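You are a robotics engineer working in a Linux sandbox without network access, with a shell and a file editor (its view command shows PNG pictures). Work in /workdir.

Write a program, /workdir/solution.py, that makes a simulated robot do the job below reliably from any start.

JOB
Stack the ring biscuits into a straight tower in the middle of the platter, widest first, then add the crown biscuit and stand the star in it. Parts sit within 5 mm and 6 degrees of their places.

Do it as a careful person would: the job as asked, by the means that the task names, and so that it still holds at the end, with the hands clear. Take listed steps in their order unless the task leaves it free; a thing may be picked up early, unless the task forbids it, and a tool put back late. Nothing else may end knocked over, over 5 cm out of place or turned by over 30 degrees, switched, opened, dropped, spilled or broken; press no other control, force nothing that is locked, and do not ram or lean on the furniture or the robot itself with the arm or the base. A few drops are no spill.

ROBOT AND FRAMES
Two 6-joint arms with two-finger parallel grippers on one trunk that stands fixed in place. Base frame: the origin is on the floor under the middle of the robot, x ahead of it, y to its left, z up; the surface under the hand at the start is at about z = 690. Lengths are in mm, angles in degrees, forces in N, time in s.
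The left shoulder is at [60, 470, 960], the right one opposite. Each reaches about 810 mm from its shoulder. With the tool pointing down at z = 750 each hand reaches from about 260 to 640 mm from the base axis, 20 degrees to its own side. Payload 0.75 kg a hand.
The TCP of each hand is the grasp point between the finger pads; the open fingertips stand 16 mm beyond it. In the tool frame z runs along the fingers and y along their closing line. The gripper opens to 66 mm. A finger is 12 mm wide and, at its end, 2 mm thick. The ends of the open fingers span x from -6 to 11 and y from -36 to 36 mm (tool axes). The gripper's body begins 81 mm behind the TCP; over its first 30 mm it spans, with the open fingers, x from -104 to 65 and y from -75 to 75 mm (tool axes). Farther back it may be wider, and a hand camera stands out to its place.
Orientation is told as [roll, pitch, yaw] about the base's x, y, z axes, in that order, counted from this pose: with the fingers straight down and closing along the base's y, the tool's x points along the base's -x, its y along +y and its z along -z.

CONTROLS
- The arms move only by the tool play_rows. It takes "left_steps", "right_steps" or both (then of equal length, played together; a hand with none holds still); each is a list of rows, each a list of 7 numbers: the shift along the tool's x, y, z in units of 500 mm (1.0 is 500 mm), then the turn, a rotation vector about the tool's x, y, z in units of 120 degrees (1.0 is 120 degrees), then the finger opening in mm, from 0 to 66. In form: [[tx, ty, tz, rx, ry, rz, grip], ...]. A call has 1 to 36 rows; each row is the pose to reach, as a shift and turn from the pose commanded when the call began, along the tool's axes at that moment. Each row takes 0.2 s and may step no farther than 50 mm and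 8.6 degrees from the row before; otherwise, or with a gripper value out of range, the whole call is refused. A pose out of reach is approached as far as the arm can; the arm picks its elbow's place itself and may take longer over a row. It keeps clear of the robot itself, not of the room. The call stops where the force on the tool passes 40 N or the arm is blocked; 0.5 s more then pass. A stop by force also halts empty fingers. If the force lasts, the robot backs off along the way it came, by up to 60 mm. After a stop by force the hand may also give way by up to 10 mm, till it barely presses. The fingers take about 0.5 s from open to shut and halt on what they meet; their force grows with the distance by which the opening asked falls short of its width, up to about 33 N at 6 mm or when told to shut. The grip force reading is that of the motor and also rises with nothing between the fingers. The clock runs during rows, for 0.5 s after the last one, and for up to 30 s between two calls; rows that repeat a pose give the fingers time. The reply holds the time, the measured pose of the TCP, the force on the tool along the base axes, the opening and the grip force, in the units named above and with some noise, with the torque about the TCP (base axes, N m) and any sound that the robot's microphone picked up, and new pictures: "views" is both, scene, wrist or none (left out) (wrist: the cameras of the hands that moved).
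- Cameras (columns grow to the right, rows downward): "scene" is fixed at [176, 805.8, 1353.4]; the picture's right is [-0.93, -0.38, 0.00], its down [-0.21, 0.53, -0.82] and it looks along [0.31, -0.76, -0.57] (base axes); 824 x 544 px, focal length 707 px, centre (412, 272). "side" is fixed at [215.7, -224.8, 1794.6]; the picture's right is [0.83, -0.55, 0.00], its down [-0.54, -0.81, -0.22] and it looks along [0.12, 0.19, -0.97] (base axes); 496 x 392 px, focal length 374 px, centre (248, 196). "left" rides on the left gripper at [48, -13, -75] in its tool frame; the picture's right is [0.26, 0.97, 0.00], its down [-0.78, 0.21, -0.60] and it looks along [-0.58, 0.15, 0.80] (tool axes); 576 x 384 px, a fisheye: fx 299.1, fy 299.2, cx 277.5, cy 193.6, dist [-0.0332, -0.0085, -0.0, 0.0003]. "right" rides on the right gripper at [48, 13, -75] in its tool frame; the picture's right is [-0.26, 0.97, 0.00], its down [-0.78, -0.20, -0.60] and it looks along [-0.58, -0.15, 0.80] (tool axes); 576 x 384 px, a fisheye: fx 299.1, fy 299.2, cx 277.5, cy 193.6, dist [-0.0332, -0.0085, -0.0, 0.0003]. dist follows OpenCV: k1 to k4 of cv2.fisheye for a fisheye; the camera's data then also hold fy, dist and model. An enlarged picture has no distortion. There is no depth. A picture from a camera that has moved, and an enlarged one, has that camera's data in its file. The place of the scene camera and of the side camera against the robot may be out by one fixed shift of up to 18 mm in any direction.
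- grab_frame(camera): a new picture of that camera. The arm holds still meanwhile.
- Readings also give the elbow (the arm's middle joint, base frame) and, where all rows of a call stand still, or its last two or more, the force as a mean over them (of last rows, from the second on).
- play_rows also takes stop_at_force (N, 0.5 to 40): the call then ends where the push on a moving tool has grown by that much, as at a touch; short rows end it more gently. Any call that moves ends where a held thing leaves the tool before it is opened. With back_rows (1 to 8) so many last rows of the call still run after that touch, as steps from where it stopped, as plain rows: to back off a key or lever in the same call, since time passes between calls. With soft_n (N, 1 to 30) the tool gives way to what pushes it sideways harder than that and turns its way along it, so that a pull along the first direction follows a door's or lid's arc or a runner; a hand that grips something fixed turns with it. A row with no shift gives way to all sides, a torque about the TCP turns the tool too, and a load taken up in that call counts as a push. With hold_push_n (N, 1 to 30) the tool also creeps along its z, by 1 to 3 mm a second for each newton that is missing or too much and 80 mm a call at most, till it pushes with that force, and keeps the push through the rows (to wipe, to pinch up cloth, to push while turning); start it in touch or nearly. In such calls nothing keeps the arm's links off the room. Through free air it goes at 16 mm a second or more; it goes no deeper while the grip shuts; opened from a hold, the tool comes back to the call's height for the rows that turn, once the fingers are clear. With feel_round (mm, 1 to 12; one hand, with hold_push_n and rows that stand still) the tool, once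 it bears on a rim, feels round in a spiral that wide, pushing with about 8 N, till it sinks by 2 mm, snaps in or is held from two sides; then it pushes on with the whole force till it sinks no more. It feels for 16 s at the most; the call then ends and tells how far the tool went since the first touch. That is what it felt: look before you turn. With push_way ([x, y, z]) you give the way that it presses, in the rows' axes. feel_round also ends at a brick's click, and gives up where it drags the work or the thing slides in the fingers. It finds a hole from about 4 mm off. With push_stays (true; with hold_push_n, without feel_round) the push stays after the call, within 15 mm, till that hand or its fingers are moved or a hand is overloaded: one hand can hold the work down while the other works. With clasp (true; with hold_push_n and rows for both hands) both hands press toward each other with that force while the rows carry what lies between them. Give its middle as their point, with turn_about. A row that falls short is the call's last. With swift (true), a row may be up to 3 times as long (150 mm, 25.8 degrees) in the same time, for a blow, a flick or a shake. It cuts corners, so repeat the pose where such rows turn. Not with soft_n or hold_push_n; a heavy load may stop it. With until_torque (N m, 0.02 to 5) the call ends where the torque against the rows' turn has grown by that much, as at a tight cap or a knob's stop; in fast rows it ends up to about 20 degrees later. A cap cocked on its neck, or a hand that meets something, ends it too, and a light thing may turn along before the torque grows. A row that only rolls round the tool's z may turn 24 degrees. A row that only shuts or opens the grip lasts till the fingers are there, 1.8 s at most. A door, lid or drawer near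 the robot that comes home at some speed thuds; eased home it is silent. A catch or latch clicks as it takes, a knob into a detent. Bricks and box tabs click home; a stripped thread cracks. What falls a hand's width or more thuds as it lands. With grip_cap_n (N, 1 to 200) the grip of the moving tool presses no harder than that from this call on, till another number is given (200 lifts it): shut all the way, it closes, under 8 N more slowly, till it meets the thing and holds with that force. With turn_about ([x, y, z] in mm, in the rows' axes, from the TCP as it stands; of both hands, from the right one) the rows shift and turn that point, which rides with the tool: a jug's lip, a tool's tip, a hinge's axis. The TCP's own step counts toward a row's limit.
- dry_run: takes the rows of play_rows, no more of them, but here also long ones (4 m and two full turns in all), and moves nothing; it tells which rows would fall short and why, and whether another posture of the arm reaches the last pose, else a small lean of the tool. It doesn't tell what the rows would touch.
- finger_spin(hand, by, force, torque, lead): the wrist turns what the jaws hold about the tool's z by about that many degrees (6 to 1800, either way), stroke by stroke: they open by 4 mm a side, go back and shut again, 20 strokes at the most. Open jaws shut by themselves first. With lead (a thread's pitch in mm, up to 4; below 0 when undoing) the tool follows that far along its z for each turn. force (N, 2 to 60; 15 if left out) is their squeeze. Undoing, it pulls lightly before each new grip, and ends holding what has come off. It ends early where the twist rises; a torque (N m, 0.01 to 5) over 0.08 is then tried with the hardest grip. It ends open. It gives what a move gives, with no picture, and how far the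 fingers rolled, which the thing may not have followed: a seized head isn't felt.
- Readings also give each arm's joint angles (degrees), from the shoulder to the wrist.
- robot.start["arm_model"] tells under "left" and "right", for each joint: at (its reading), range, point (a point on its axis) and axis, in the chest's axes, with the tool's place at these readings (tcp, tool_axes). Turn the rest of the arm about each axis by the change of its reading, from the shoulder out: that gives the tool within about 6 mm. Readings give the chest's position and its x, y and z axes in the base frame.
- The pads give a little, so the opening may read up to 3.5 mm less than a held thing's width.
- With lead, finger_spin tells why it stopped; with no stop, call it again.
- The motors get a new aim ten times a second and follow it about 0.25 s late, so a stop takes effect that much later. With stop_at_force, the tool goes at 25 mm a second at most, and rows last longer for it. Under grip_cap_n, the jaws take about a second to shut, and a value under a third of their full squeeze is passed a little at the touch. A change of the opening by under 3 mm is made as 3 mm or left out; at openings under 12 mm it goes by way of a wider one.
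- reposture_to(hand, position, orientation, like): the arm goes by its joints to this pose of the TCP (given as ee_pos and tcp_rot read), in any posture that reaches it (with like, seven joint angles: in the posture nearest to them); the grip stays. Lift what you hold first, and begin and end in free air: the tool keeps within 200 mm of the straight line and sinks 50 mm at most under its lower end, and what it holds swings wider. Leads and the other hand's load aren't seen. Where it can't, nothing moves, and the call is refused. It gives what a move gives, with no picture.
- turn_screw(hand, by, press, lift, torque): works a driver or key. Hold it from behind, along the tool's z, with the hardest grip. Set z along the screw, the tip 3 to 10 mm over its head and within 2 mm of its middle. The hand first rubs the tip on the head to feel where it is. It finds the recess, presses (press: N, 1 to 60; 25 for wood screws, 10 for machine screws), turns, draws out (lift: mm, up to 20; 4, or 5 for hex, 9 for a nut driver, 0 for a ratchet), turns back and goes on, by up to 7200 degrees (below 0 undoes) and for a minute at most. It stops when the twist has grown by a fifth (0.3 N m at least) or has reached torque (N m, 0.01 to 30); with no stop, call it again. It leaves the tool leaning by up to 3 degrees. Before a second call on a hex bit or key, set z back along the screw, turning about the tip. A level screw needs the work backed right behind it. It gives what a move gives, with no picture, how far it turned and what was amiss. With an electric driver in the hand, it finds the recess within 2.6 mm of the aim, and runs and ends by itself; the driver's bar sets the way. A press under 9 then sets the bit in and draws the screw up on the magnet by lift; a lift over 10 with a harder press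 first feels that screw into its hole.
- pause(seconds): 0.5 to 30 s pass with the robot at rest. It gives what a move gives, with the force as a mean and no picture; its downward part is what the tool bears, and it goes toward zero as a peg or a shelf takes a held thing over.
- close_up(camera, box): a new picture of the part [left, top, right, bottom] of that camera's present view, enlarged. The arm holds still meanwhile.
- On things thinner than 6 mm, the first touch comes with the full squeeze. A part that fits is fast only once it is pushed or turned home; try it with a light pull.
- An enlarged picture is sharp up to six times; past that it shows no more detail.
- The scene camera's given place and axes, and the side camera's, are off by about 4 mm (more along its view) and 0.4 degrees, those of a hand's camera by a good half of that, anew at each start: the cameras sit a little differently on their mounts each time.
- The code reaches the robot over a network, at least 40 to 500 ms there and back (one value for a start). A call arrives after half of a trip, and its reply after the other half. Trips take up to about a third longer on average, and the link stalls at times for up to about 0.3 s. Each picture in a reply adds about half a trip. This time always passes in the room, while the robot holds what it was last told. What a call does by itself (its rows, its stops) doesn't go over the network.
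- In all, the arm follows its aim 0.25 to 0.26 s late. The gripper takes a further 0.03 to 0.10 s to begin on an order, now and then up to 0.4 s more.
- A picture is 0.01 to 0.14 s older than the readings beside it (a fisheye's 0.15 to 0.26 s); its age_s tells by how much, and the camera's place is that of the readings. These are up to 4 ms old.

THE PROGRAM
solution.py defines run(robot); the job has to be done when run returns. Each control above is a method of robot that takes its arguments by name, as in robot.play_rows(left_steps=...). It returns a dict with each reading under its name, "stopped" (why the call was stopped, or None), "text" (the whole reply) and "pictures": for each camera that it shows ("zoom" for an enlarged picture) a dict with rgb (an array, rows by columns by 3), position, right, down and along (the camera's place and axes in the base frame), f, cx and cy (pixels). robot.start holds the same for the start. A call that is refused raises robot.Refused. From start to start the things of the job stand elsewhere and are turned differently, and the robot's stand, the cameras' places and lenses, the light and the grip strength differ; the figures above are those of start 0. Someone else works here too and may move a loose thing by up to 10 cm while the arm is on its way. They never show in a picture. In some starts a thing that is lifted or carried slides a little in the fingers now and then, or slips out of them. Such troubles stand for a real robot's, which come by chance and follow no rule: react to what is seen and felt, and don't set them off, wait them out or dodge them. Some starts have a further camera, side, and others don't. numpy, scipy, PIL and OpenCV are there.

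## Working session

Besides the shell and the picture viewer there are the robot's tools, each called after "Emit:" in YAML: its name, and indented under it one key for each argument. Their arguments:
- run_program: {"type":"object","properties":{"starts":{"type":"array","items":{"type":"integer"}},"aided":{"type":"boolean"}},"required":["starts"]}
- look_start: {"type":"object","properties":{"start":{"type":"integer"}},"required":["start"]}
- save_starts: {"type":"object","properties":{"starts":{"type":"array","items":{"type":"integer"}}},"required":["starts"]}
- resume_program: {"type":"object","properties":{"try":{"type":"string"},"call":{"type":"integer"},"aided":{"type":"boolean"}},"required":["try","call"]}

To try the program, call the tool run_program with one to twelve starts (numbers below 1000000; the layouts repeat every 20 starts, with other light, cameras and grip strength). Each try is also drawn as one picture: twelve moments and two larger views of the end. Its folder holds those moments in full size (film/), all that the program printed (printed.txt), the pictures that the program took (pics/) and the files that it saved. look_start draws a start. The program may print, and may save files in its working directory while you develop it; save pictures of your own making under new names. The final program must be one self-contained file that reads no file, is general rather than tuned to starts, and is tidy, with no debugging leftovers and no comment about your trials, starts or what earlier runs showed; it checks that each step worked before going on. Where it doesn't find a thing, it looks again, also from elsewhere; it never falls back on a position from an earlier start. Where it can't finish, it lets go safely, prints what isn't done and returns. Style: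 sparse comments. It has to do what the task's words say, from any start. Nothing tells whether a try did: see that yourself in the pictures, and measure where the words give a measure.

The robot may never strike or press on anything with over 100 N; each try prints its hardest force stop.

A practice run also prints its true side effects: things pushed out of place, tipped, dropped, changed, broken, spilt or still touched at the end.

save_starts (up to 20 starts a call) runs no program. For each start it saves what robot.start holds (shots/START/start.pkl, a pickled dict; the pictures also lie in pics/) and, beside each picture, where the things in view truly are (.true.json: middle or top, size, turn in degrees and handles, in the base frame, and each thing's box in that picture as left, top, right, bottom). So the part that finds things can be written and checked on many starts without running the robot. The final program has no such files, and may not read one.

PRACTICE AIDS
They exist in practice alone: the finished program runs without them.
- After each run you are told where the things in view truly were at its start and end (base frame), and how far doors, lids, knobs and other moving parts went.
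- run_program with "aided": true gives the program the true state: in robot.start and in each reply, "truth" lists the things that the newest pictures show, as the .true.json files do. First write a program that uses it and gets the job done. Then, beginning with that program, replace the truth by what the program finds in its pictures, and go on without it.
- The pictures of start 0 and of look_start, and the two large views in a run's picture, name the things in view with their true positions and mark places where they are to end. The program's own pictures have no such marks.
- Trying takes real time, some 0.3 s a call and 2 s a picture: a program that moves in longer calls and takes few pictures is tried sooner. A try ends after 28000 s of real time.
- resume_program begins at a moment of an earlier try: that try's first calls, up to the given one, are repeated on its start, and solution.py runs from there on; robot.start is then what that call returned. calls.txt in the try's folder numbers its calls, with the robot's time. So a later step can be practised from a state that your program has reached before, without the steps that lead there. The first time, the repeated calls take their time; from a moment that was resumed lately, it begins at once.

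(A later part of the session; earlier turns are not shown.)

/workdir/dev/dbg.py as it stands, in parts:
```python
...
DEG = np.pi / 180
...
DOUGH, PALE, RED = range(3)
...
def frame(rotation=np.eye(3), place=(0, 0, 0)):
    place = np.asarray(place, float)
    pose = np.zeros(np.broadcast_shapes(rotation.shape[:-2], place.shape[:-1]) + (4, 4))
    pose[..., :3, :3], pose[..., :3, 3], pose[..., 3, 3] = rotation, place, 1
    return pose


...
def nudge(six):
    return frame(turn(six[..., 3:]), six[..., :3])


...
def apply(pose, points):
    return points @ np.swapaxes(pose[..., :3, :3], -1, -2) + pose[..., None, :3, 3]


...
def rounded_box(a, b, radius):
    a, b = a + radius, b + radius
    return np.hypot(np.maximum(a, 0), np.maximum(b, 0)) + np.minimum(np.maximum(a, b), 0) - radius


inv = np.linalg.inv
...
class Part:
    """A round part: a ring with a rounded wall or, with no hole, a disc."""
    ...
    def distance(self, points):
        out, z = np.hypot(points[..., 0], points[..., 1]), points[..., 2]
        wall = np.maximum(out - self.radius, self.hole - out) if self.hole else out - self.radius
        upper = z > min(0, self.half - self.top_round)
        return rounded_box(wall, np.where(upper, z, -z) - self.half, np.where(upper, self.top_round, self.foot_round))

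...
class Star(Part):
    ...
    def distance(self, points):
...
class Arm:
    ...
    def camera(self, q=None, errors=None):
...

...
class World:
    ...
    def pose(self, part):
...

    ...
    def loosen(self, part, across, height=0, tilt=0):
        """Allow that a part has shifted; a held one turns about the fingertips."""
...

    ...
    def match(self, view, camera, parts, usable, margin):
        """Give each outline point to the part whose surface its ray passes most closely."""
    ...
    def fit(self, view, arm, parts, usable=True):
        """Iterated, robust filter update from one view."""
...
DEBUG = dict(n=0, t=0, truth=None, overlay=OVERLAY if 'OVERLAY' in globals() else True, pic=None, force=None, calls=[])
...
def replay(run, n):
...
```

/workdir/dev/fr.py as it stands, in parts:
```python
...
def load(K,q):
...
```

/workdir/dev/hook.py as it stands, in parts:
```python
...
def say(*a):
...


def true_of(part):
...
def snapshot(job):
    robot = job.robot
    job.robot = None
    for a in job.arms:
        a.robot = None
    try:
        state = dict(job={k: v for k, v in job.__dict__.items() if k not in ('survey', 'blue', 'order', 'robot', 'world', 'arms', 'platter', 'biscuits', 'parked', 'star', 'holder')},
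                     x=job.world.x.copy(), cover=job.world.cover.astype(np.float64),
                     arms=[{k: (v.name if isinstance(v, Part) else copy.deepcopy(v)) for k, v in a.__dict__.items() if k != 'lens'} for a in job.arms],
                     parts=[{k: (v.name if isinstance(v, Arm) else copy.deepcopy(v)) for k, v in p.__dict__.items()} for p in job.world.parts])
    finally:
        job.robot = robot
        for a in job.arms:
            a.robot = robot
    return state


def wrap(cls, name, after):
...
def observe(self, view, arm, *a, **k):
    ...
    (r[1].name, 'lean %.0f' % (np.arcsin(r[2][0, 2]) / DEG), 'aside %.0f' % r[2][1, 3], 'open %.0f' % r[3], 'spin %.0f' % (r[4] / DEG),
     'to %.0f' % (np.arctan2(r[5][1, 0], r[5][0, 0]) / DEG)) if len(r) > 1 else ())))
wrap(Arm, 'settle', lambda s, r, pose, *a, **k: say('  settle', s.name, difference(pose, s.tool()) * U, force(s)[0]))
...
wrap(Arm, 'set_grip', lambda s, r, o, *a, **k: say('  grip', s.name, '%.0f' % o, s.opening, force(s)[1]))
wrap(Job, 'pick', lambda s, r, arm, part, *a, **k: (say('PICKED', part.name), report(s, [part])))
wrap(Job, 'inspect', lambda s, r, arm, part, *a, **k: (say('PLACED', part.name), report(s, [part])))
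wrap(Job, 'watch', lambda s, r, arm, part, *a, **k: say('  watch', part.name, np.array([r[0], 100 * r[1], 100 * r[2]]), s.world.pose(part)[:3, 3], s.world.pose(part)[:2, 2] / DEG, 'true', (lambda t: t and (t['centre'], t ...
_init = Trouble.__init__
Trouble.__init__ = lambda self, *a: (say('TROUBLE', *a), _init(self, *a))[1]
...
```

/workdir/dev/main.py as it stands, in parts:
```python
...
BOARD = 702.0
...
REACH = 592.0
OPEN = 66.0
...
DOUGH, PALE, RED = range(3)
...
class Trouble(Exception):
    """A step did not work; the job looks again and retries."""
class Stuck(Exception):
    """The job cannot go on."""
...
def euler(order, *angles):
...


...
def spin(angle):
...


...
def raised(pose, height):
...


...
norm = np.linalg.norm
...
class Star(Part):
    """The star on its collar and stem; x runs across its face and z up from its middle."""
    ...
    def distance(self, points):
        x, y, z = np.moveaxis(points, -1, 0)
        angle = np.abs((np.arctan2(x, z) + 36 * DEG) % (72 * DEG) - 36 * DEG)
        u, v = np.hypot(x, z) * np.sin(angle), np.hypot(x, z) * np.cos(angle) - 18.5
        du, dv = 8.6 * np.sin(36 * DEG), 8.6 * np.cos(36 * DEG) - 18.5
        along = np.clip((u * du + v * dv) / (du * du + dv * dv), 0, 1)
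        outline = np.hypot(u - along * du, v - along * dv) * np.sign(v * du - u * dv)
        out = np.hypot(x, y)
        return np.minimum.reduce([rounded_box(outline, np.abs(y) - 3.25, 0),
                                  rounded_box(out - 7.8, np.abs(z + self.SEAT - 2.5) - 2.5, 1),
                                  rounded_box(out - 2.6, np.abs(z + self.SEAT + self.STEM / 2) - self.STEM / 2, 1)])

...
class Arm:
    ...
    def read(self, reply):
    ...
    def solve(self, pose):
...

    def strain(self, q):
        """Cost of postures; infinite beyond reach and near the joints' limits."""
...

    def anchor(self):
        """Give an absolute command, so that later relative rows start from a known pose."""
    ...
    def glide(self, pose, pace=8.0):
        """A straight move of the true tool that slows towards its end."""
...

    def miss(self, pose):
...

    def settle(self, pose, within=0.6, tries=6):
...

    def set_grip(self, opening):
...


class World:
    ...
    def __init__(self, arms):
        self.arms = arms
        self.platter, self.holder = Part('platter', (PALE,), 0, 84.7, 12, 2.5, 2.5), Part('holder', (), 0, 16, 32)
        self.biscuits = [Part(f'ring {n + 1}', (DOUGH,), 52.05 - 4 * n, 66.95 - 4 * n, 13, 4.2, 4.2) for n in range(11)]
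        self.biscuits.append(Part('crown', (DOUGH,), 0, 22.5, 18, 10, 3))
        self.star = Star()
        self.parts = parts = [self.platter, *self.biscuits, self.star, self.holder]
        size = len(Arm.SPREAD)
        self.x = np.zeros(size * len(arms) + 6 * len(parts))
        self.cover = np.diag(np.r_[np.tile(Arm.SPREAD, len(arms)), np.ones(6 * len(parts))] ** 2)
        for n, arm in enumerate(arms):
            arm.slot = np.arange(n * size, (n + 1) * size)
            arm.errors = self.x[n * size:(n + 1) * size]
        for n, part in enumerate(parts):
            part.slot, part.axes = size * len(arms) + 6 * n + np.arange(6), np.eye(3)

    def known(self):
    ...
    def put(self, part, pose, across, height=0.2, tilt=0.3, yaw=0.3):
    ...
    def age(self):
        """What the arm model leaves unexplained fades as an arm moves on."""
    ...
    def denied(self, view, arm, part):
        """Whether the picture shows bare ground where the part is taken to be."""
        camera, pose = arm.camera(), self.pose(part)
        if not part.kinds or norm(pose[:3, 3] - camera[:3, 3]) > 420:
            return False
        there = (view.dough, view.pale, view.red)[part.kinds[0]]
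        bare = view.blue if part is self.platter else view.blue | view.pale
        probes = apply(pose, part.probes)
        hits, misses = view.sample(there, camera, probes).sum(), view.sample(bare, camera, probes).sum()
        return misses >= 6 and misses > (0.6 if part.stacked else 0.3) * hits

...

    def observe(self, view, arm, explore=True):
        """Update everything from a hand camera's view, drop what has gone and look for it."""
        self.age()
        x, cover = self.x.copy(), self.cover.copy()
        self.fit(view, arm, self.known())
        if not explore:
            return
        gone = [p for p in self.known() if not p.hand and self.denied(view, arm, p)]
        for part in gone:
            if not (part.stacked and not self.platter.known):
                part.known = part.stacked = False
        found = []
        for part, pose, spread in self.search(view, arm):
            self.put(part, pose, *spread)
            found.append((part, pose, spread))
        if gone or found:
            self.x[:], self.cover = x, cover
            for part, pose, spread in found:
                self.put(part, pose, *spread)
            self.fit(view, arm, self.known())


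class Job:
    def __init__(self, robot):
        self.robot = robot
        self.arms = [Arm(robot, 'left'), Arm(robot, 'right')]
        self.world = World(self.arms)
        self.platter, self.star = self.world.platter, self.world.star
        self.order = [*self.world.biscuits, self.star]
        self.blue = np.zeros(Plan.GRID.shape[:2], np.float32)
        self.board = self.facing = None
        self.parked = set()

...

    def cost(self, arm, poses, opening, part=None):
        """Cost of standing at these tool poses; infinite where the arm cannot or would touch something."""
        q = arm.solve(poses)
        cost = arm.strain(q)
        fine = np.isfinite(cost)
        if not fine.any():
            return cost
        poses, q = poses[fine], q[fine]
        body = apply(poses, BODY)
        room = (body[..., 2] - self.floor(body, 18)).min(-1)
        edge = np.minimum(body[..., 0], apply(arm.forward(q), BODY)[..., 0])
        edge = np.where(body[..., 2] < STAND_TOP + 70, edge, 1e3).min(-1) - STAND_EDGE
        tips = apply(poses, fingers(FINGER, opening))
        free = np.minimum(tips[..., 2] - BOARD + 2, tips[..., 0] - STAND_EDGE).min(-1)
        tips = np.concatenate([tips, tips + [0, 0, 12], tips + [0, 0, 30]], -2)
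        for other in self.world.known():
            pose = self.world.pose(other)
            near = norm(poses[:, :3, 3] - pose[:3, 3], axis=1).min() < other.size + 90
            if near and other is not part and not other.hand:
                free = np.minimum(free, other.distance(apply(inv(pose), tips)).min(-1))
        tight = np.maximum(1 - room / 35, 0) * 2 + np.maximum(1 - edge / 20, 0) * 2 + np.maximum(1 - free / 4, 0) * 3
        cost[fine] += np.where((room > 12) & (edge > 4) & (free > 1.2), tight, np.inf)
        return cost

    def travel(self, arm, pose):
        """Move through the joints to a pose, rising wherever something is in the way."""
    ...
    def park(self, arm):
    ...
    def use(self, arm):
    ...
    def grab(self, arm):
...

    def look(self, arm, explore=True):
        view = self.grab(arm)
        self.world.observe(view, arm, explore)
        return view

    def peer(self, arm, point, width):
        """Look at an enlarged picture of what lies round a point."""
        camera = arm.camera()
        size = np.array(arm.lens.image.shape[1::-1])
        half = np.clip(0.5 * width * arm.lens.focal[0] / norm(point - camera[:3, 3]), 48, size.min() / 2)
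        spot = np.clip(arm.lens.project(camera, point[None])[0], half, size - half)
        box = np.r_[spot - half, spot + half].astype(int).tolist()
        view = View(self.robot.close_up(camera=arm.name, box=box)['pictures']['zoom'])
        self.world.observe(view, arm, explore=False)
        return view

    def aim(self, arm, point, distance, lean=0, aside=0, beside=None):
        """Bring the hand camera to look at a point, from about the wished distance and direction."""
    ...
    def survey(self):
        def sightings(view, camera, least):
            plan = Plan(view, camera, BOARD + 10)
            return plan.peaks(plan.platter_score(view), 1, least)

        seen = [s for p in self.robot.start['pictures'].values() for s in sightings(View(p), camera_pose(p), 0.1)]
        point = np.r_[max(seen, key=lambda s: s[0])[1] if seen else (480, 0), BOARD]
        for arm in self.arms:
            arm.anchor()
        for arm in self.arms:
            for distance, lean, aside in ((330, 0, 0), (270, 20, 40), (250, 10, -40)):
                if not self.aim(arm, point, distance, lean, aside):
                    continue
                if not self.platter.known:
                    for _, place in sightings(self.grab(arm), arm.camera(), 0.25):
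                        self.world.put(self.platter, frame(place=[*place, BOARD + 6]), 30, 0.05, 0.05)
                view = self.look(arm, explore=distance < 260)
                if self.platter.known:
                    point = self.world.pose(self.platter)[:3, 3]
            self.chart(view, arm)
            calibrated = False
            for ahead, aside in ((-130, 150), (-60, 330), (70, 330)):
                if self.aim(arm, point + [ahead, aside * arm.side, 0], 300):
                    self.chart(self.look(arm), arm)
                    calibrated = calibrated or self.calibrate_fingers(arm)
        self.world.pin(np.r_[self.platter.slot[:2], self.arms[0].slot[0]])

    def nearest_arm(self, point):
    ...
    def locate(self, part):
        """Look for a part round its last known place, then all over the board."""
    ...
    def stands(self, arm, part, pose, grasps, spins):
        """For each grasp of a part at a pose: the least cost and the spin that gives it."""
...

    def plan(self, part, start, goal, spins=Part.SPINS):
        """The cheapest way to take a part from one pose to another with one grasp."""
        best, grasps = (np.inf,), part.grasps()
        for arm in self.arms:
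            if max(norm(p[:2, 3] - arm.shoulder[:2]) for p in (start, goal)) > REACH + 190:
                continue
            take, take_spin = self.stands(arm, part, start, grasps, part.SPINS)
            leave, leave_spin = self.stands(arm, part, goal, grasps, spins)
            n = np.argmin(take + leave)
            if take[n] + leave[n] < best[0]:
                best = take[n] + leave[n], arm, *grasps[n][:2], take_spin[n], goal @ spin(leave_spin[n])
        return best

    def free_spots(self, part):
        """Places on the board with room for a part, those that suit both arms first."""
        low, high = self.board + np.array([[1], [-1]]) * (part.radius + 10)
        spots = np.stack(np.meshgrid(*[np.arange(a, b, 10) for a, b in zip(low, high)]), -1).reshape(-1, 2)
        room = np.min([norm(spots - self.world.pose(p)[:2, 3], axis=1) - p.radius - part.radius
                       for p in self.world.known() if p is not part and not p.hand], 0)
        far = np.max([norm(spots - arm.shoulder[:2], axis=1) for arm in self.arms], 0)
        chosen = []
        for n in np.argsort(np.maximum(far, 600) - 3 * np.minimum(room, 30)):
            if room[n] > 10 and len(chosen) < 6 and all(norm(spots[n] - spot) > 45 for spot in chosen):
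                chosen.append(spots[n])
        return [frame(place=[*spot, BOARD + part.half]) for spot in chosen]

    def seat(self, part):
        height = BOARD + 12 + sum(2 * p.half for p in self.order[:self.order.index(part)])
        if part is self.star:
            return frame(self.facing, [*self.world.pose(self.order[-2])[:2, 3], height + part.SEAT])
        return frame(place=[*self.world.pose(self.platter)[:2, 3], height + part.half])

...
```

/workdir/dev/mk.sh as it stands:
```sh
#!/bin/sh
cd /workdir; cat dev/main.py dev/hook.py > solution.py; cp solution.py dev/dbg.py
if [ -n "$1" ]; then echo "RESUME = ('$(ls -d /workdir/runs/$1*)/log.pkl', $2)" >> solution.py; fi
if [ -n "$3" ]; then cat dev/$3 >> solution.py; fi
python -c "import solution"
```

```bash
cd /workdir; grep -E "look|star" runs/011_start0/printed.txt | cut -c1-130 | sed -n '8,50p'; python - <<'EOF'
import pickle
L=pickle.load(open('runs/011_start0/log.pkl','rb'));print([n for n,p in L['pics'].items() if 'dist' not in p])
EOF
```

```text
[420   862s]   look right cam [-0.   0.  -0.2 -0.1  0.  -0. ] + [] - [] [] 
[421   862s]   look right cam [-0.1 -0.  -0.1  0.   0.  -0. ] + [] - [] [] 
[423   868s]   look right cam [0.  0.  0.1 0.  0.  0. ] + [] - [] [] 
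[424   868s]   look right cam [ 0.  -0.1  0.  -0.  -0.  -0. ] + [] - [] [] 
[424   868s] PLAN star 4.2 right lean 40 aside -0 open 30 spin 180 to 90
[432   894s]   look right cam [ 0.1 -0.1 -0.  -0.  -0.  -0. ] + [] - [] [] 
[433   894s]   look right cam [ 0. -0. -0. -0. -0. -0.] + [] - [] [] 
[436   909s]   look right cam [-1.  -0.6 -0.5 -0.2  0.1  0.1] + [] - [] [] 
[437   909s]   look right cam [ 0.1  0.  -0.1 -0.  -0.  -0. ] + [] - [] [] 
[439   916s]   look left cam [ 0.1 -0.1 -0.  -0.1  0.   0. ] + [] - [] [] 
[440   916s]   look left cam [-0.  -0.   0.1 -0.   0.   0. ] + [] - [] [] 
[440   916s]     star known [329.9 -96.1 758.3] tilt 0.9 ('true', [336.0, -90.0, 745.0], 1, [714.0, 777.0])
[442   920s]   look left cam [-0.1  0.2 -0.  -0.   0.   0. ] + [] - [] [] 
[443   920s]   look left cam [ 0.  0.  0.  0. -0. -0.] + [] - [] [] 
[443   920s]     star known [329.6 -96.2 758.3] tilt 1.0 ('true', [336.0, -90.0, 745.0], 1, [713.0, 777.0])
[446   932s]   look right cam [ 0.3  0.7  0.5  0.1  0.1 -0. ] + [] - [] [] 
[447   932s]   look right cam [ 0.1  0.1 -0.2 -0.   0.  -0. ] + [] - [] [] 
[449   937s]   look right cam [-0.1  0.2  0.2  0.   0.   0. ] + [] - [] [] 
[450   937s]   look right cam [ 0.   0.1 -0.3 -0.   0.  -0. ] + [] - [] [] 
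[452   944s]   look left cam [ 0.4  0.3 -0.   0.1 -0.   0.1] + [] - [] [] 
[453   944s]   look left cam [ 0.1 -0.  -0.2 -0.   0.1 -0. ] + [] - [] [] 
[453   944s]     star known [502.5 -20.6 922.7] tilt 0.8 ('true', [509.0, -15.0, 907.0], 1, [875.0, 939.0])
[455   948s]   look left cam [ 0.1  0.2  0.1  0.1 -0.   0.1] + [] - [] [] 
[456   948s]   look left cam [ 0.  -0.  -0.1 -0.   0.  -0. ] + [] - [] [] 
[456   948s]     star known [502.4 -20.8 922.5] tilt 0.8 ('true', [509.0, -15.0, 907.0], 1, [875.0, 939.0])
[458   953s]   look left cam [ 0.1 -0.1 -0.  -0.  -0.  -0. ] + [] - [] [] 
[459   953s]   look left cam [ 0.1 -0.2  0.1 -0.   0.1 -0. ] + [] - [] [] 
[459   953s]     star known [501.9 -20.8 922.2] tilt 0.9 ('true', [509.0, -15.0, 907.0], 1, [875.0, 938.0])
[460   953s]   look right cam [-0.   0.  -0.2 -0.   0.1  0. ] + [] - [] [] 
[460   953s]     star known [501.8 -20.8 922. ] tilt 0.8 ('true', [509.0, -15.0, 907.0], 1, [875.0, 938.0])
[411, 414, 417, 421, 424, 433, 437, 440, 443, 447, 450, 453, 456, 459, 460]
```

```bash
cd /workdir; python dev/mont.py 011 440 443 450 453 456 459
```

```text
(no output)
```

View /workdir/dev/m.png

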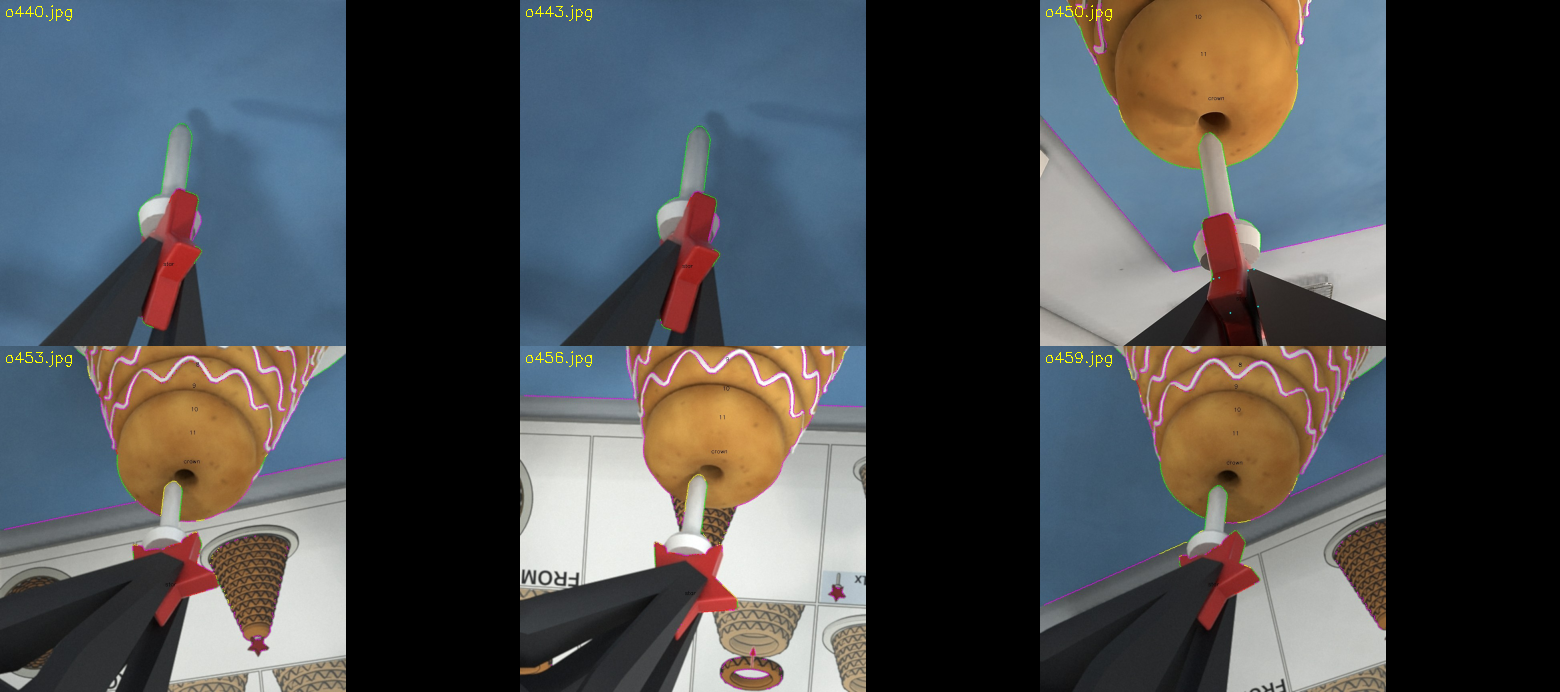

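```bash
cd /workdir/dev; cat > star2.py <<'EOF'
from dbg import *
np.set_printoptions(precision=2)
DEBUG['overlay']=False
D=[]
for n in (421,424,437,440,443,450,453,456,459):
    job,arm,v=replay('011',n);W=job.world;st=job.star
    W.loosen(st,1,1,1);W.fit(v,arm,[st])
    c=arm.camera();o,g,d,_,ag=W.match(v,c,[st],True,4);k=(o==0)&ag&(np.abs(g)<2)
    T=inv(W.pose(st))@c;D.append((T,v.ray[k],d[k]))
    loc=apply(T,v.ray[k]*d[k,None])
    print(n,k.sum(),[(z,round(float(np.median(g[k][(loc[:,2]//3*3==z)&(v.kind[k]==PALE)])),2)) for z in range(-45,-6,3) if ((loc[:,2]//3*3==z)&(v.kind[k]==PALE)).sum()>3],np.median(g[k][v.kind[k]==RED]))
def sdf(P,p):
    Ro,Ri,t,rc,hc,rs,L,slope,tipr=p
    x, y, z = np.moveaxis(P, -1, 0)
    angle = np.abs((np.arctan2(x, z) + 36 * DEG) % (72 * DEG) - 36 * DEG)
    u, v = np.hypot(x, z) * np.sin(angle), np.hypot(x, z) * np.cos(angle) - Ro
    du, dv = Ri * np.sin(36 * DEG), Ri * np.cos(36 * DEG) - Ro
    along = np.clip((u * du + v * dv) / (du * du + dv * dv), 0, 1)
    outline = np.hypot(u - along * du, v - along * dv) * np.sign(v * du - u * dv)
    out = np.hypot(x, y)
    cone=(out-tipr)*np.cos(slope)-(z+16+L)*np.sin(slope)
    return np.minimum.reduce([rounded_box(outline, np.abs(y) - t/2, 0),rounded_box(out - rc, np.abs(z + 16 - hc/2) - hc/2, .5),
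       np.maximum(rounded_box(out - rs, np.abs(z + 16 + L / 2) - L / 2, 0),cone)])
def res(p):
    out=[]
    for n,(T,r,d) in enumerate(D):
        T=nudge(p[9+6*n:15+6*n])@T
        P=T[:3,3]+(d[:,None]+np.linspace(-4,4,33))[...,None]*(r@T[:3,:3].T)[:,None]
        out+=[sdf(P,p[:9]).min(1),p[9+6*n:15+6*n]/np.r_[1,1,1,[1*DEG]*3]*.3]
    return np.concatenate(out)
p0=np.r_[18.5,8.6,6.5,7.8,5,2.8,28,.5,1,np.zeros(6*len(D))]
f=least_squares(res,p0,loss='cauchy',f_scale=.25,max_nfev=30,x_scale='jac')
print(f.x[:9],np.median(np.abs(f.fun)));print(f.x[9:].reshape(-1,6)*U)
# crown
D=[]
for n in (411,414,417,447,450,453,456,459):
    job,arm,v=replay('011',n);W=job.world;cr=job.order[-2]
    c=arm.camera();o,g,d,_,ag=W.match(v,c,[cr,job.order[-3]],True,4);k=(o==0)&ag&(np.abs(g)<2.5)
    T=inv(frame(place=[502.2,-18.5,865.7]))@c;D.append((T,v.ray[k],d[k]))
def res(p):
    out=[];cr=Part('c',(),0,p[0],18,p[1],p[2])
    for n,(T,r,d) in enumerate(D):
        T=frame(place=p[3:6]+p[6+3*n:9+3*n])@T
        P=T[:3,3]+(d[:,None]+np.linspace(-8,8,33))[...,None]*(r@T[:3,:3].T)[:,None]
        out+=[cr.distance(P).min(1),p[6+3*n:9+3*n]*3]
    return np.concatenate(out+[p[5:6]*5])
f=least_squares(res,np.r_[22.5,10,3,0,0,0,np.zeros(3*len(D))],loss='cauchy',f_scale=.5,max_nfev=30,x_scale='jac')
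print(f.x[:6],np.median(np.abs(f.fun)),np.percentile(np.abs(f.fun),90),[len(d[1]) for d in D]);print(f.x[6:].reshape(-1,3))
EOF
python star2.py
```

```text
421 307 [(-18, -0.33)] 0.02003011325092338
424 304 [(-18, -0.2), (-15, 0.11)] -0.03000674647557844
437 218 [(-45, -0.34), (-42, 0.38), (-39, 0.43), (-36, 0.45), (-33, 0.43), (-30, 0.43), (-27, 0.43), (-24, 0.45), (-18, 0.15), (-15, 0.11), (-12, -0.04)] -0.05950787387822487
440 209 [(-45, -0.12), (-42, 0.4), (-39, 0.4), (-36, 0.41), (-33, 0.41), (-30, 0.41), (-27, 0.4), (-24, 0.4), (-18, 0.01), (-15, -0.01), (-12, -0.34)] -0.12232782942668781
443 206 [(-45, -0.26), (-42, 0.34), (-39, 0.39), (-36, 0.38), (-33, 0.39), (-30, 0.41), (-27, 0.41), (-24, 0.41), (-18, -0.01), (-15, 0.03), (-12, -0.34)] -0.14780220411432765
450 214 [(-45, -0.24), (-42, 0.4), (-39, 0.42), (-36, 0.47), (-33, 0.44), (-30, 0.44), (-27, 0.44), (-24, 0.45), (-18, 0.13), (-15, 0.07), (-12, -0.3)] -0.03703216030317247
453 156 [(-45, -0.12), (-42, 0.41), (-39, 0.43), (-36, 0.42), (-33, 0.43), (-30, 0.44)] -0.07811151325822212
456 177 [(-45, -0.13), (-42, 0.44), (-39, 0.45), (-36, 0.44), (-33, 0.47), (-30, 0.47), (-27, 0.54), (-18, 0.49)] -0.06429667277309077
459 174 [(-45, -0.07), (-42, 0.42), (-39, 0.45), (-36, 0.45), (-33, 0.47), (-30, 0.49), (-27, 0.29), (-18, -0.04)] -0.08558386856407564
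[18.48  9.01  6.14  7.54  5.07  3.02 26.28  0.52 10.37] 0.03884478108688061
[[-0.03  0.07  0.06  1.1  -0.48  0.81]
 [-0.02  0.    0.07 -0.06  0.34 -0.11]
 [ 0.94 -0.26 -0.27  0.52  1.79 -0.66]
 [ 0.09 -0.01  0.21  0.07  0.25 -0.45]
 [-0.04 -0.1   0.03  0.16  0.15 -0.23]
 [ 0.42 -0.07  0.09  0.12  0.38 -0.11]
 [ 0.09 -0.38  0.17  0.54  0.16 -0.31]
 [ 0.32  0.09  0.56 -0.17  0.51 -0.79]
 [ 0.01  0.08  0.27  0.15  0.16 -1.45]]
[ 24.01  12.6  -20.97  -0.61  -0.07  -0.04] 0.07327246617296979 0.2082219854700229 [181, 180, 194, 178, 170, 116, 100, 112]
[[ 0.07  0.02  0.71]
 [-0.01  0.07  0.46]
 [ 0.12  0.03  0.02]
 [ 1.    0.05  0.02]
 [ 1.02 -0.04 -0.08]
 [-0.22 -0.67 -0.11]
 [-0.09 -0.5  -0.08]
 [-0.03 -1.07 -0.02]]
```

```bash
cd /workdir/dev; python - <<'EOF'
s=open('main.py').read()
def sub(a,b,new):
    global s
    i=s.index(a);j=s.index(b,i) if b else len(s)
    s=s[:i]+new+s[j:]
def rep(a,b):
    global s
    assert s.count(a)==1,(a,s.count(a))
    s=s.replace(a,b)
rep("rounded_box(out - 2.6, np.abs(z + self.SEAT + self.STEM / 2) - self.STEM / 2, 1)])","rounded_box(out - 3, np.abs(z + self.SEAT + self.STEM / 2 - 2) - self.STEM / 2 - 2, 2.9)])")
rep("Part('crown', (DOUGH,), 0, 22.5, 18, 10, 3)","Part('crown', (DOUGH,), 0, 23.2, 18, 11.5, 4)")
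rep("""        self.platter, self.holder = Part('platter', (PALE,), 0, 84.7, 12, 2.5, 2.5), Part('holder', (), 0, 16, 32)
""","""        self.platter = Part('platter', (PALE,), 0, 84.7, 12, 2.5, 2.5)
        self.holder = Part('holder', (DOUGH,), 0, 16, 32)
""")
rep("if not part.kinds or norm(","if part is self.holder or norm(")
rep('''    def observe(self, view, arm, explore=True):
        """Update everything from a hand camera's view, drop what has gone and look for it."""
        self.age()
        x, cover = self.x.copy(), self.cover.copy()
        self.fit(view, arm, self.known())
        if not explore:
            return
''','''    def observe(self, view, arm, only=None):
        """Update from a hand camera's view; unless only some parts count, drop what has gone and look for it."""
        self.age()
        x, cover = self.x.copy(), self.cover.copy()
        self.fit(view, arm, [p for p in self.known() if only is None or p in only])
        if only:
            return
''')
rep('''    def look(self, arm, explore=True):
        view = self.grab(arm)
        self.world.observe(view, arm, explore)
        return view

    def peer(self, arm, point, width):
        """Look at an enlarged picture of what lies round a point."""
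        camera = arm.camera()
        size = np.array(arm.lens.image.shape[1::-1])
        half = np.clip(0.5 * width * arm.lens.focal[0] / norm(point - camera[:3, 3]), 48, size.min() / 2)
''','''    def look(self, arm, only=None):
        view = self.grab(arm)
        self.world.observe(view, arm, only)
        return view

    def peer(self, arm, parts):
        """Look at an enlarged picture of the star and of what lies under it."""
        camera, point = arm.camera(), self.world.pose(self.star)[:3] @ [0, 0, -22, 1]
        size = np.array(arm.lens.image.shape[1::-1])
        half = np.clip(50 * arm.lens.focal[0] / norm(point - camera[:3, 3]), 48, size.min() / 2)
''')
rep("self.world.observe(view, arm, explore=False)","self.world.observe(view, arm, parts)")
rep("view = self.look(arm, explore=distance < 260)","view = self.look(arm, None if distance < 260 else [self.platter])")
rep("def cost(self, arm, poses, opening, part=None):","def cost(self, arm, poses, opening, part=None, play=1.2):")
rep("(free > 1.2)","(free > play)")
rep("        self.platter, self.star = self.world.platter, self.world.star\n","        self.platter, self.star, self.holder = self.world.platter, self.world.star, self.world.holder\n        self.crown = self.world.biscuits[-1]\n")
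sub("    def plan(","    def free_spots",'''    def plan(self, part, start, goal, spins):
        """The cheapest way to take a part from one pose to another with one grasp."""
        best, grasps = (np.inf,), part.grasps()
        for arm in self.arms:
            if max(norm(p[:2, 3] - arm.shoulder[:2]) for p in (start, goal)) > REACH + 190:
                continue
            take, angles = self.stands(arm, part, start, grasps, part.SPINS)
            cost = take + self.stands(arm, part, goal, grasps, spins)[0]
            n = cost.argmin()
            if cost[n] < best[0]:
                best = cost[n], arm, *grasps[n][:2], angles[n], goal
        return best

    def landing(self, arm, part, goals, spins):
        """The pose at which the part, as it is now held, is best let go; None if there is none."""
        poses = np.concatenate([goal @ spin(spins) for goal in goals])
        tools = poses @ inv(self.world.grip(part))
        cost = self.cost(arm, tools, min(OPEN, arm.opening + 11), part, -0.5)
        cost += 0.3 * arm.strain(arm.solve(raised(tools, 40)))
        return poses[cost.argmin()] if np.isfinite(cost.min()) else None

''')
rep('''        """Places on the board with room for a part, those that suit both arms first."""
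''','''        """Places on the board with room for a part, those that suit both arms first."""
        if part is self.star:
            return [self.socket(self.holder)]
''')
sub("    def seat(",None,'''    def socket(self, base):
        """The pose of the star when it stands in the crown or in its holder."""
        return frame(self.facing, self.world.pose(base)[:3] @ [0, 0, base.half + Star.SEAT, 1])

    def seat(self, part):
        if part is self.star:
            return self.socket(self.crown)
        below = sum(2 * p.half for p in self.order[:self.order.index(part)])
        return frame(place=[*self.world.pose(self.platter)[:2, 3], BOARD + 12 + below + part.half])

    def seated(self, part, within):
        if not part.known or part.hand or part is self.star and self.facing is None:
            return False
        pose = self.world.pose(part)
        shift = (pose - self.seat(part))[:3, 3]
        return max(norm(shift[:2]), abs(shift[2]), 50 * norm(pose[:2, 2])) < within

    # Handling

    def watch(self, arm, part, *doubt):
        """Look at a biscuit anew, allowing for a small shift or, if that does not explain the view, a large one."""
        self.world.loosen(part, *doubt)
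        view = self.look(arm)
        length, share, _ = self.world.support(view, arm, part)
        if part.known and share < 0.6 and length > 0:
            self.world.loosen(part, 6, 4, 12)
            self.world.observe(view, arm)
        return self.world.support(view, arm, part)

    def study_star(self, arm, *doubt):
        """Measure the standing star from two sides."""
        self.world.loosen(self.star, *doubt)
        for lean, aside in ((20, 25 * arm.side), (10, -35 * arm.side)):
            if self.star.known and self.aim(arm, self.world.pose(self.star)[:3, 3], 170, lean, aside):
                self.look(arm)
                support = self.world.support(self.peer(arm, [self.star, self.crown, self.holder]), arm, self.star)
                self.star.known &= support[0] > 30 and support[1] > 0.6

    def pick(self, arm, part, tool, opening, angle):
        def grasp():
            return self.world.pose(part) @ spin(angle) @ tool

        def check():
            if part is self.star:
                self.look(arm)
            else:
                self.watch(arm, part, 2)
            if not part.known or norm(grasp()[:3, 3] - planned[:3, 3]) > 12:
                raise Trouble(f'{part.name} has moved')

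        planned = grasp()
        self.use(arm)
        arm.grip = OPEN
        self.travel(arm, raised(planned, 60))
        check()
        arm.grip = opening
        arm.glide(raised(grasp(), 2 * part.half + 1), 12)
        check()
        arm.settle(raised(grasp(), 2 * part.half), 1.0, 3)
        arm.glide(grasp(), 4)
        if arm.miss(grasp()) > 4 or arm.settle(grasp()) > 2:
            raise Trouble(f'the fingers did not get round {part.name}')
        arm.set_grip(0)
        if arm.opening < 2.5:
            raise Trouble(f'missed {part.name}')
        grip = inv(arm.tool()) @ self.world.pose(part) @ spin(angle)
        arm.load, part.hand, part.stacked = part, arm, False
        self.world.put(part, grip, 0.5, 0.5, 0.5, 0.5)

    def lift(self, arm, part):
        if part is self.star:
            arm.glide(raised(arm.tool(), 50), 4)
        else:
            arm.glide(raised(arm.tool(), 35), 5)
            self.watch(arm, part, 0.7, 0.3, 4)

    def release(self, arm, part, rest):
        arm.set_grip(min(OPEN, arm.opening + 11))
        arm.load = part.hand = None
        self.world.put(part, rest, 1.5, 0.3, 0.4)
        arm.glide(raised(arm.tool(), 2 * part.half + 20), 6)

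    def place(self, arm, part, goal):
        def over(height):
            return raised(goal, height) @ inv(self.world.grip(part))

        self.travel(arm, over(30))
        self.watch(arm, part, 0.5, 0.5, 1.5)
        arm.glide(over(7))
        self.watch(arm, part, 0.3, 0.3, 1)
        arm.glide(over(2), 4)
        arm.settle(over(1), 0.7)
        self.release(arm, part, frame(goal[:3, :3], [*self.world.pose(part)[:2, 3], goal[2, 3]]))
        for lean, aside in ((10, 0), (20, 60), (0, -60)):
            if part.known and self.aim(arm, self.world.pose(part)[:3, 3] - [0, 0, 25], 200, lean, aside):
                length, share, _ = self.watch(arm, part, 2, 0.2, 0.5)
                if length > 30 and share > 0.7:
                    return
        part.known = False

    def insert(self, arm, star, goal):
        """Lower the stem into its hole while both hand cameras watch."""
        base = min((self.crown, self.holder), key=lambda part: norm((self.world.pose(part) - goal)[:2, 3]))
        other = self.arms[arm is self.arms[0]]

        def over(height):
            return raised(frame(goal[:3, :3], self.socket(base)[:3, 3]), height) @ inv(self.world.grip(star))

        def measure(*doubt):
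            self.world.loosen(star, *doubt)
            self.world.loosen(base, 0.5)
            for eye in eyes:
                self.peer(eye, [star, base])

        self.travel(arm, over(star.STEM + 20))
        watched = self.aim(other, goal[:3, 3], 260, 15, 30 * other.side, beside=arm)
        eyes = [other, arm] if watched else [arm]
        for eye in eyes:
            self.look(eye, [self.platter, *self.world.biscuits])
        measure(1.5, 1.5, 4)
        arm.glide(over(star.STEM + 5), 4)
        measure(0.4, 0.4, 1)
        arm.settle(over(star.STEM + 1.5), 0.6, 8)
        for height in (star.STEM - 6, star.STEM - 15, 1):
            arm.glide(over(height), 2)
            measure(0.3, 0.3, 1)
            if (self.world.pose(star) - self.socket(base))[2, 3] > height + 4:
                raise Trouble('the stem did not go in')
        arm.settle(over(0.3), 0.8, 3)
        self.park(other)
        self.release(arm, star, frame(goal[:3, :3], self.socket(base)[:3, 3]))
        self.world.loosen(base, 1.5)
        self.study_star(arm, 1, 1, 3)

    def deliver(self, arm, part, goal):
        """Take the held part to its goal or, if it is held too badly for that, back to the board."""
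        pose = self.landing(arm, part, [goal], part.SPINS)
        if pose is None:
            pose = self.landing(arm, part, [goal], Part.SPINS)
        if pose is None:
            pose = self.landing(arm, part, self.free_spots(part), Part.SPINS)
        if pose is None:
            raise Stuck(f'{part.name} cannot be put down')
        (self.insert if part is self.star else self.place)(arm, part, pose)

    def carry(self, part, goals):
        """Move a part to the goal that suits best, or to a spot from which the other arm gets it there."""
        start = self.world.pose(part)
        way = min((self.plan(part, start, goal, part.SPINS) for goal in goals), key=lambda way: way[0])
        if way[0] > 9 and part is self.star:
            way = min(way, self.plan(part, start, goals[0], Part.SPINS), key=lambda way: way[0])
        elif way[0] > 9:
            least = way[0] - 4
            for spot in self.free_spots(part):
                first = self.plan(part, start, spot, part.SPINS)
                total = first[0] + (self.plan(part, spot, goals[0], part.SPINS)[0] if first[0] < least else 0)
                if total < least:
                    least, way = total, first
        if not np.isfinite(way[0]):
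            raise Stuck(f'{part.name} is out of reach')
        _, arm, tool, opening, angle, goal = way
        self.pick(arm, part, tool, opening, angle)
        self.lift(arm, part)
        self.deliver(arm, part, goal)

    def recover(self):
        for arm in self.arms:
            if arm in self.parked:
                continue
            if arm.load and arm.opening < 2.5:
                part, pose = arm.load, self.world.pose(arm.load)
                arm.load = part.hand = None
                self.world.put(part, pose, 1)
                part.known = False
            if not arm.load and arm.grip == 0:
                arm.set_grip(min(OPEN, arm.opening + 11))
            arm.glide(raised(arm.tool(), 40))
            arm.anchor()

    def step(self):
        """Do what comes next; tells whether all is done."""
        if not self.platter.known:
            self.locate(self.platter)
        sound = True
        for part in self.order:
            sound = part.stacked = sound and self.seated(part, 4.2 if part.stacked or part.tries > 2 else 2.5)
        left = [part for part in self.order if not part.stacked]
        if not left:
            return True
        part = left[0]
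        for held in left:
            if held.hand:
                self.deliver(held.hand, held, self.seat(held) if held is part else self.free_spots(held)[0])
                return False
        middle = self.world.pose(self.platter)[:2, 3]
        strays = [p for p in left if p.known and norm(self.world.pose(p)[:2, 3] - middle) < 80 + p.radius]
        if strays and strays != [part]:
            top = max(strays, key=lambda p: self.world.pose(p)[2, 3])
            self.carry(top, self.free_spots(top))
        elif not part.known:
            self.locate(part)
        elif part is self.star and self.facing is None:
            self.study_star(self.nearest_arm(self.world.pose(part)[:3, 3]), 1, 0.2, 0.5)
            if part.known:
                self.facing = euler('Z', np.arctan2(*self.world.pose(part)[1::-1, 0]))
        else:
            part.tries += 1
            self.carry(part, [self.seat(part)])
        return False

    def run(self):
        self.survey()
        troubles = 0
        try:
            for _ in range(60):
                try:
                    if self.step():
                        break
                except Trouble as trouble:
                    troubles += 1
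                    if troubles > 8:
                        raise Stuck(trouble)
                    self.recover()
        except Stuck as reason:
            print('Not done:', reason)
        for arm in self.arms:
            self.park(arm)


def run(robot):
    Job(robot).run()
''')
open('main.py','w').write(s)
s=open('hook.py').read()
rep("wrap(Job, 'inspect',","wrap(Job, 'deliver',")
rep("wrap(Job, 'pick',","wrap(Job, 'lift',")
rep("'to %.0f' % (np.arctan2(r[5][1, 0], r[5][0, 0]) / DEG))","'to', r[5][:3, 3])")
rep("'order', 'robot',","'order', 'crown', 'robot',")
rep("_init = Trouble","""wrap(Job, 'peer', lambda s, v, arm, parts: say('  peer', arm.name, np.array(s.world.support(v, arm, s.star)) * [1, 100, 100], 'rel', (s.world.pose(s.star) - s.world.pose(s.crown))[:3, 3], s.world.pose(s.star)[:2, 2] / DEG, 'yaw %.0f' % (np.arctan2(*s.world.pose(s.star)[1::-1, 0]) / DEG), 'true', [(lambda t: t and (t['centre'], t['tilt'], t['yaw']))(true_of(p)) for p in (s.star, s.crown)]))
_init = Trouble""")
open('hook.py','w').write(s)
EOF
sh mk.sh 009 406
```

```text
(no output)
```

Emit:
resume_program:
  try: "009_start0"
  call: 406
  aided: true

```text
start 0: the program ran to its end; ended at 945 s after 46 calls; force stops 0; side effects: none; picture: runs/012_start0/film.png
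truly, at the start (base frame, mm): ring biscuit middle [559.0, 180.0, 708.0], turned -90.0 degrees; ring biscuit middle [414.0, -210.0, 708.0], turned -50.0 degrees; ring biscuit middle [574.0, -200.0, 708.0], turned -10.0 degrees; ring biscuit middle [424.0, 325.0, 708.0], turned 30.0 degrees; ring biscuit middle [569.0, -345.0, 708.0], turned 70.0 degrees; ring biscuit middle [599.0, 357.0, 708.0], turned 105.0 degrees; ring biscuit middle [409.0, 185.0, 708.0], turned 150.0 degrees; ring biscuit middle [354.0, -45.0, 708.0], turned -170.0 degrees; ring biscuit middle [359.0, 70.0, 708.0], turned -130.0 degrees; ring biscuit middle [349.0, -320.0, 708.0], turned -90.0 degrees; ring biscuit middle [324.0, 260.0, 708.0], turned -50.0 degrees; crown biscuit middle [324.0, -135.0, 711.0], turned -90.0 degrees; sugar star middle [429.0, -380.0, 737.0], turned -90.0 degrees; long blue board middle [459.0, -10.0, 712.0], turned -90.0 degrees; cake platter middle [509.0, -10.0, 708.0], turned -90.0 degrees; tower leaflet middle [769.0, -37.0, 823.0], turned -90.0 degrees
truly, at the end (base frame, mm): ring biscuit middle [508.0, -9.0, 720.0], turned -81.0 degrees; ring biscuit middle [509.0, -9.0, 733.0], turned -10.0 degrees; ring biscuit middle [510.0, -11.0, 746.0], turned 29.0 degrees; ring biscuit middle [509.0, -10.0, 759.0], turned 70.0 degrees; ring biscuit middle [509.0, -11.0, 772.0], turned 79.0 degrees; ring biscuit middle [508.0, -10.0, 785.0], turned 57.0 degrees; ring biscuit middle [508.0, -10.0, 798.0], turned 178.0 degrees; ring biscuit middle [509.0, -10.0, 811.0], turned -150.0 degrees; ring biscuit middle [509.0, -10.0, 824.0], turned -147.0 degrees; ring biscuit middle [509.0, -10.0, 837.0], turned 18.0 degrees; ring biscuit middle [510.0, -11.0,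 850.0], turned 29.0 degrees; crown biscuit middle [508.0, -12.0, 865.0], turned -69.0 degrees; sugar star middle [508.0, -12.0, 878.0], turned 89.0 degrees; floured tray middle [566.0, -675.0, 707.0], turned -90.0 degrees
] + [] - [] [('crown', array([-0.7, -1. , -0. ])), ('star', array([-0.4, -1.2, -0.5]))] 
[448   932s]   look right cam [ 0.   0.  -0.1 -0.   0.   0. ] + [] - [] [] 
[448   932s]   peer right [89.4 70.4 88.9] rel [ 0.4 -0.2 24.4] [-1.2 -0.3] yaw 89 true [([508.0, -12.0, 878.0], 0, 89.0), ([508.0, -12.0, 865.0], 0, -69.0)]
[449   938s]   travel right [473.2 -48.6 962.3] [-0.3  0.1 -1.5 -0.   0.3 -0.6]
[450   938s]   look right cam [-0.  -0.1 -0.2 -0.1 -0.1 -0. ] + [] - [] [] 
[451   938s]   look right cam [ 0.1 -0.1 -0.1 -0.   0.  -0. ] + [] - [] [] 
[451   938s]   peer right [73.9 67.  77.8] rel [ 0.5 -0.2 24.3] [-1.  -0.3] yaw 89 true [([508.0, -12.0, 878.0], 0, 89.0), ([508.0, -12.0, 865.0], 0, -69.0)]
[451   938s] PLACED star
[451   938s]     star known [500.7 -19.3 890.3] tilt 1.0 ('true', [508.0, -12.0, 878.0], 0, [846.0, 909.0])
[452   945s]   travel right [ 350. -450.  980.] [ 0.2  1.4  1.6  0.  -0.5 -0. ]
[452   945s] END cpu 5
[452   945s]     platter known [502.5 -17.5 708.3] tilt 0.2 
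[452   945s]     ring 1 known [502.  -17.3 719.7] tilt 0.1 ('true', [508.0, -9.0, 720.0], 0, [714.0, 727.0])
[452   945s]     ring 2 known [502.2 -16.7 733.3] tilt 0.1 ('true', [509.0, -9.0, 733.0], 0, [727.0, 740.0])
[452   945s]     ring 3 known [503.5 -18.6 746. ] tilt 0.2 ('true', [510.0, -11.0, 746.0], 0, [740.0, 753.0])
[452   945s]     ring 4 known [501.7 -17.8 759. ] tilt 0.3 ('true', [509.0, -10.0, 759.0], 0, [753.0, 766.0])
[452   945s]     ring 5 known [502.1 -18.1 771.8] tilt 0.2 ('true', [509.0, -11.0, 772.0], 0, [766.0, 779.0])
[452   945s]     ring 6 known [501.2 -17.6 784.9] tilt 0.4 ('true', [508.0, -10.0, 785.0], 0, [779.0, 792.0])
[452   945s]     ring 7 known [501.4 -17.6 797.9] tilt 0.4 ('true', [508.0, -10.0, 798.0], 0, [791.0, 804.0])
[452   945s]     ring 8 known [501.7 -17.4 810.8] tilt 0.2 ('true', [509.0, -10.0, 811.0], 0, [804.0, 817.0])
[452   945s]     ring 9 known [501.3 -18.1 824.1] tilt 0.2 ('true', [509.0, -10.0, 824.0], 0, [817.0, 830.0])
[452   945s]     ring 10 known [502.1 -18.  837.1] tilt 0.2 ('true', [509.0, -10.0, 837.0], 0, [830.0, 843.0])
[452   945s]     ring 11 known [502.1 -17.9 850.1] tilt 0.2 ('true', [510.0, -11.0, 850.0], 0, [843.0, 856.0])
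[452   945s]     crown known [500.2 -19.2 866.1] tilt 0.0 ('true', [508.0, -12.0, 865.0], 0, [856.0, 874.0])
[452   945s]     star known [500.7 -19.3 890.3] tilt 1.0 ('true', [508.0, -12.0, 878.0], 0, [846.0, 909.0])
[452   945s]     holder known [ 421.5 -386.5  718. ] tilt 0.0
```

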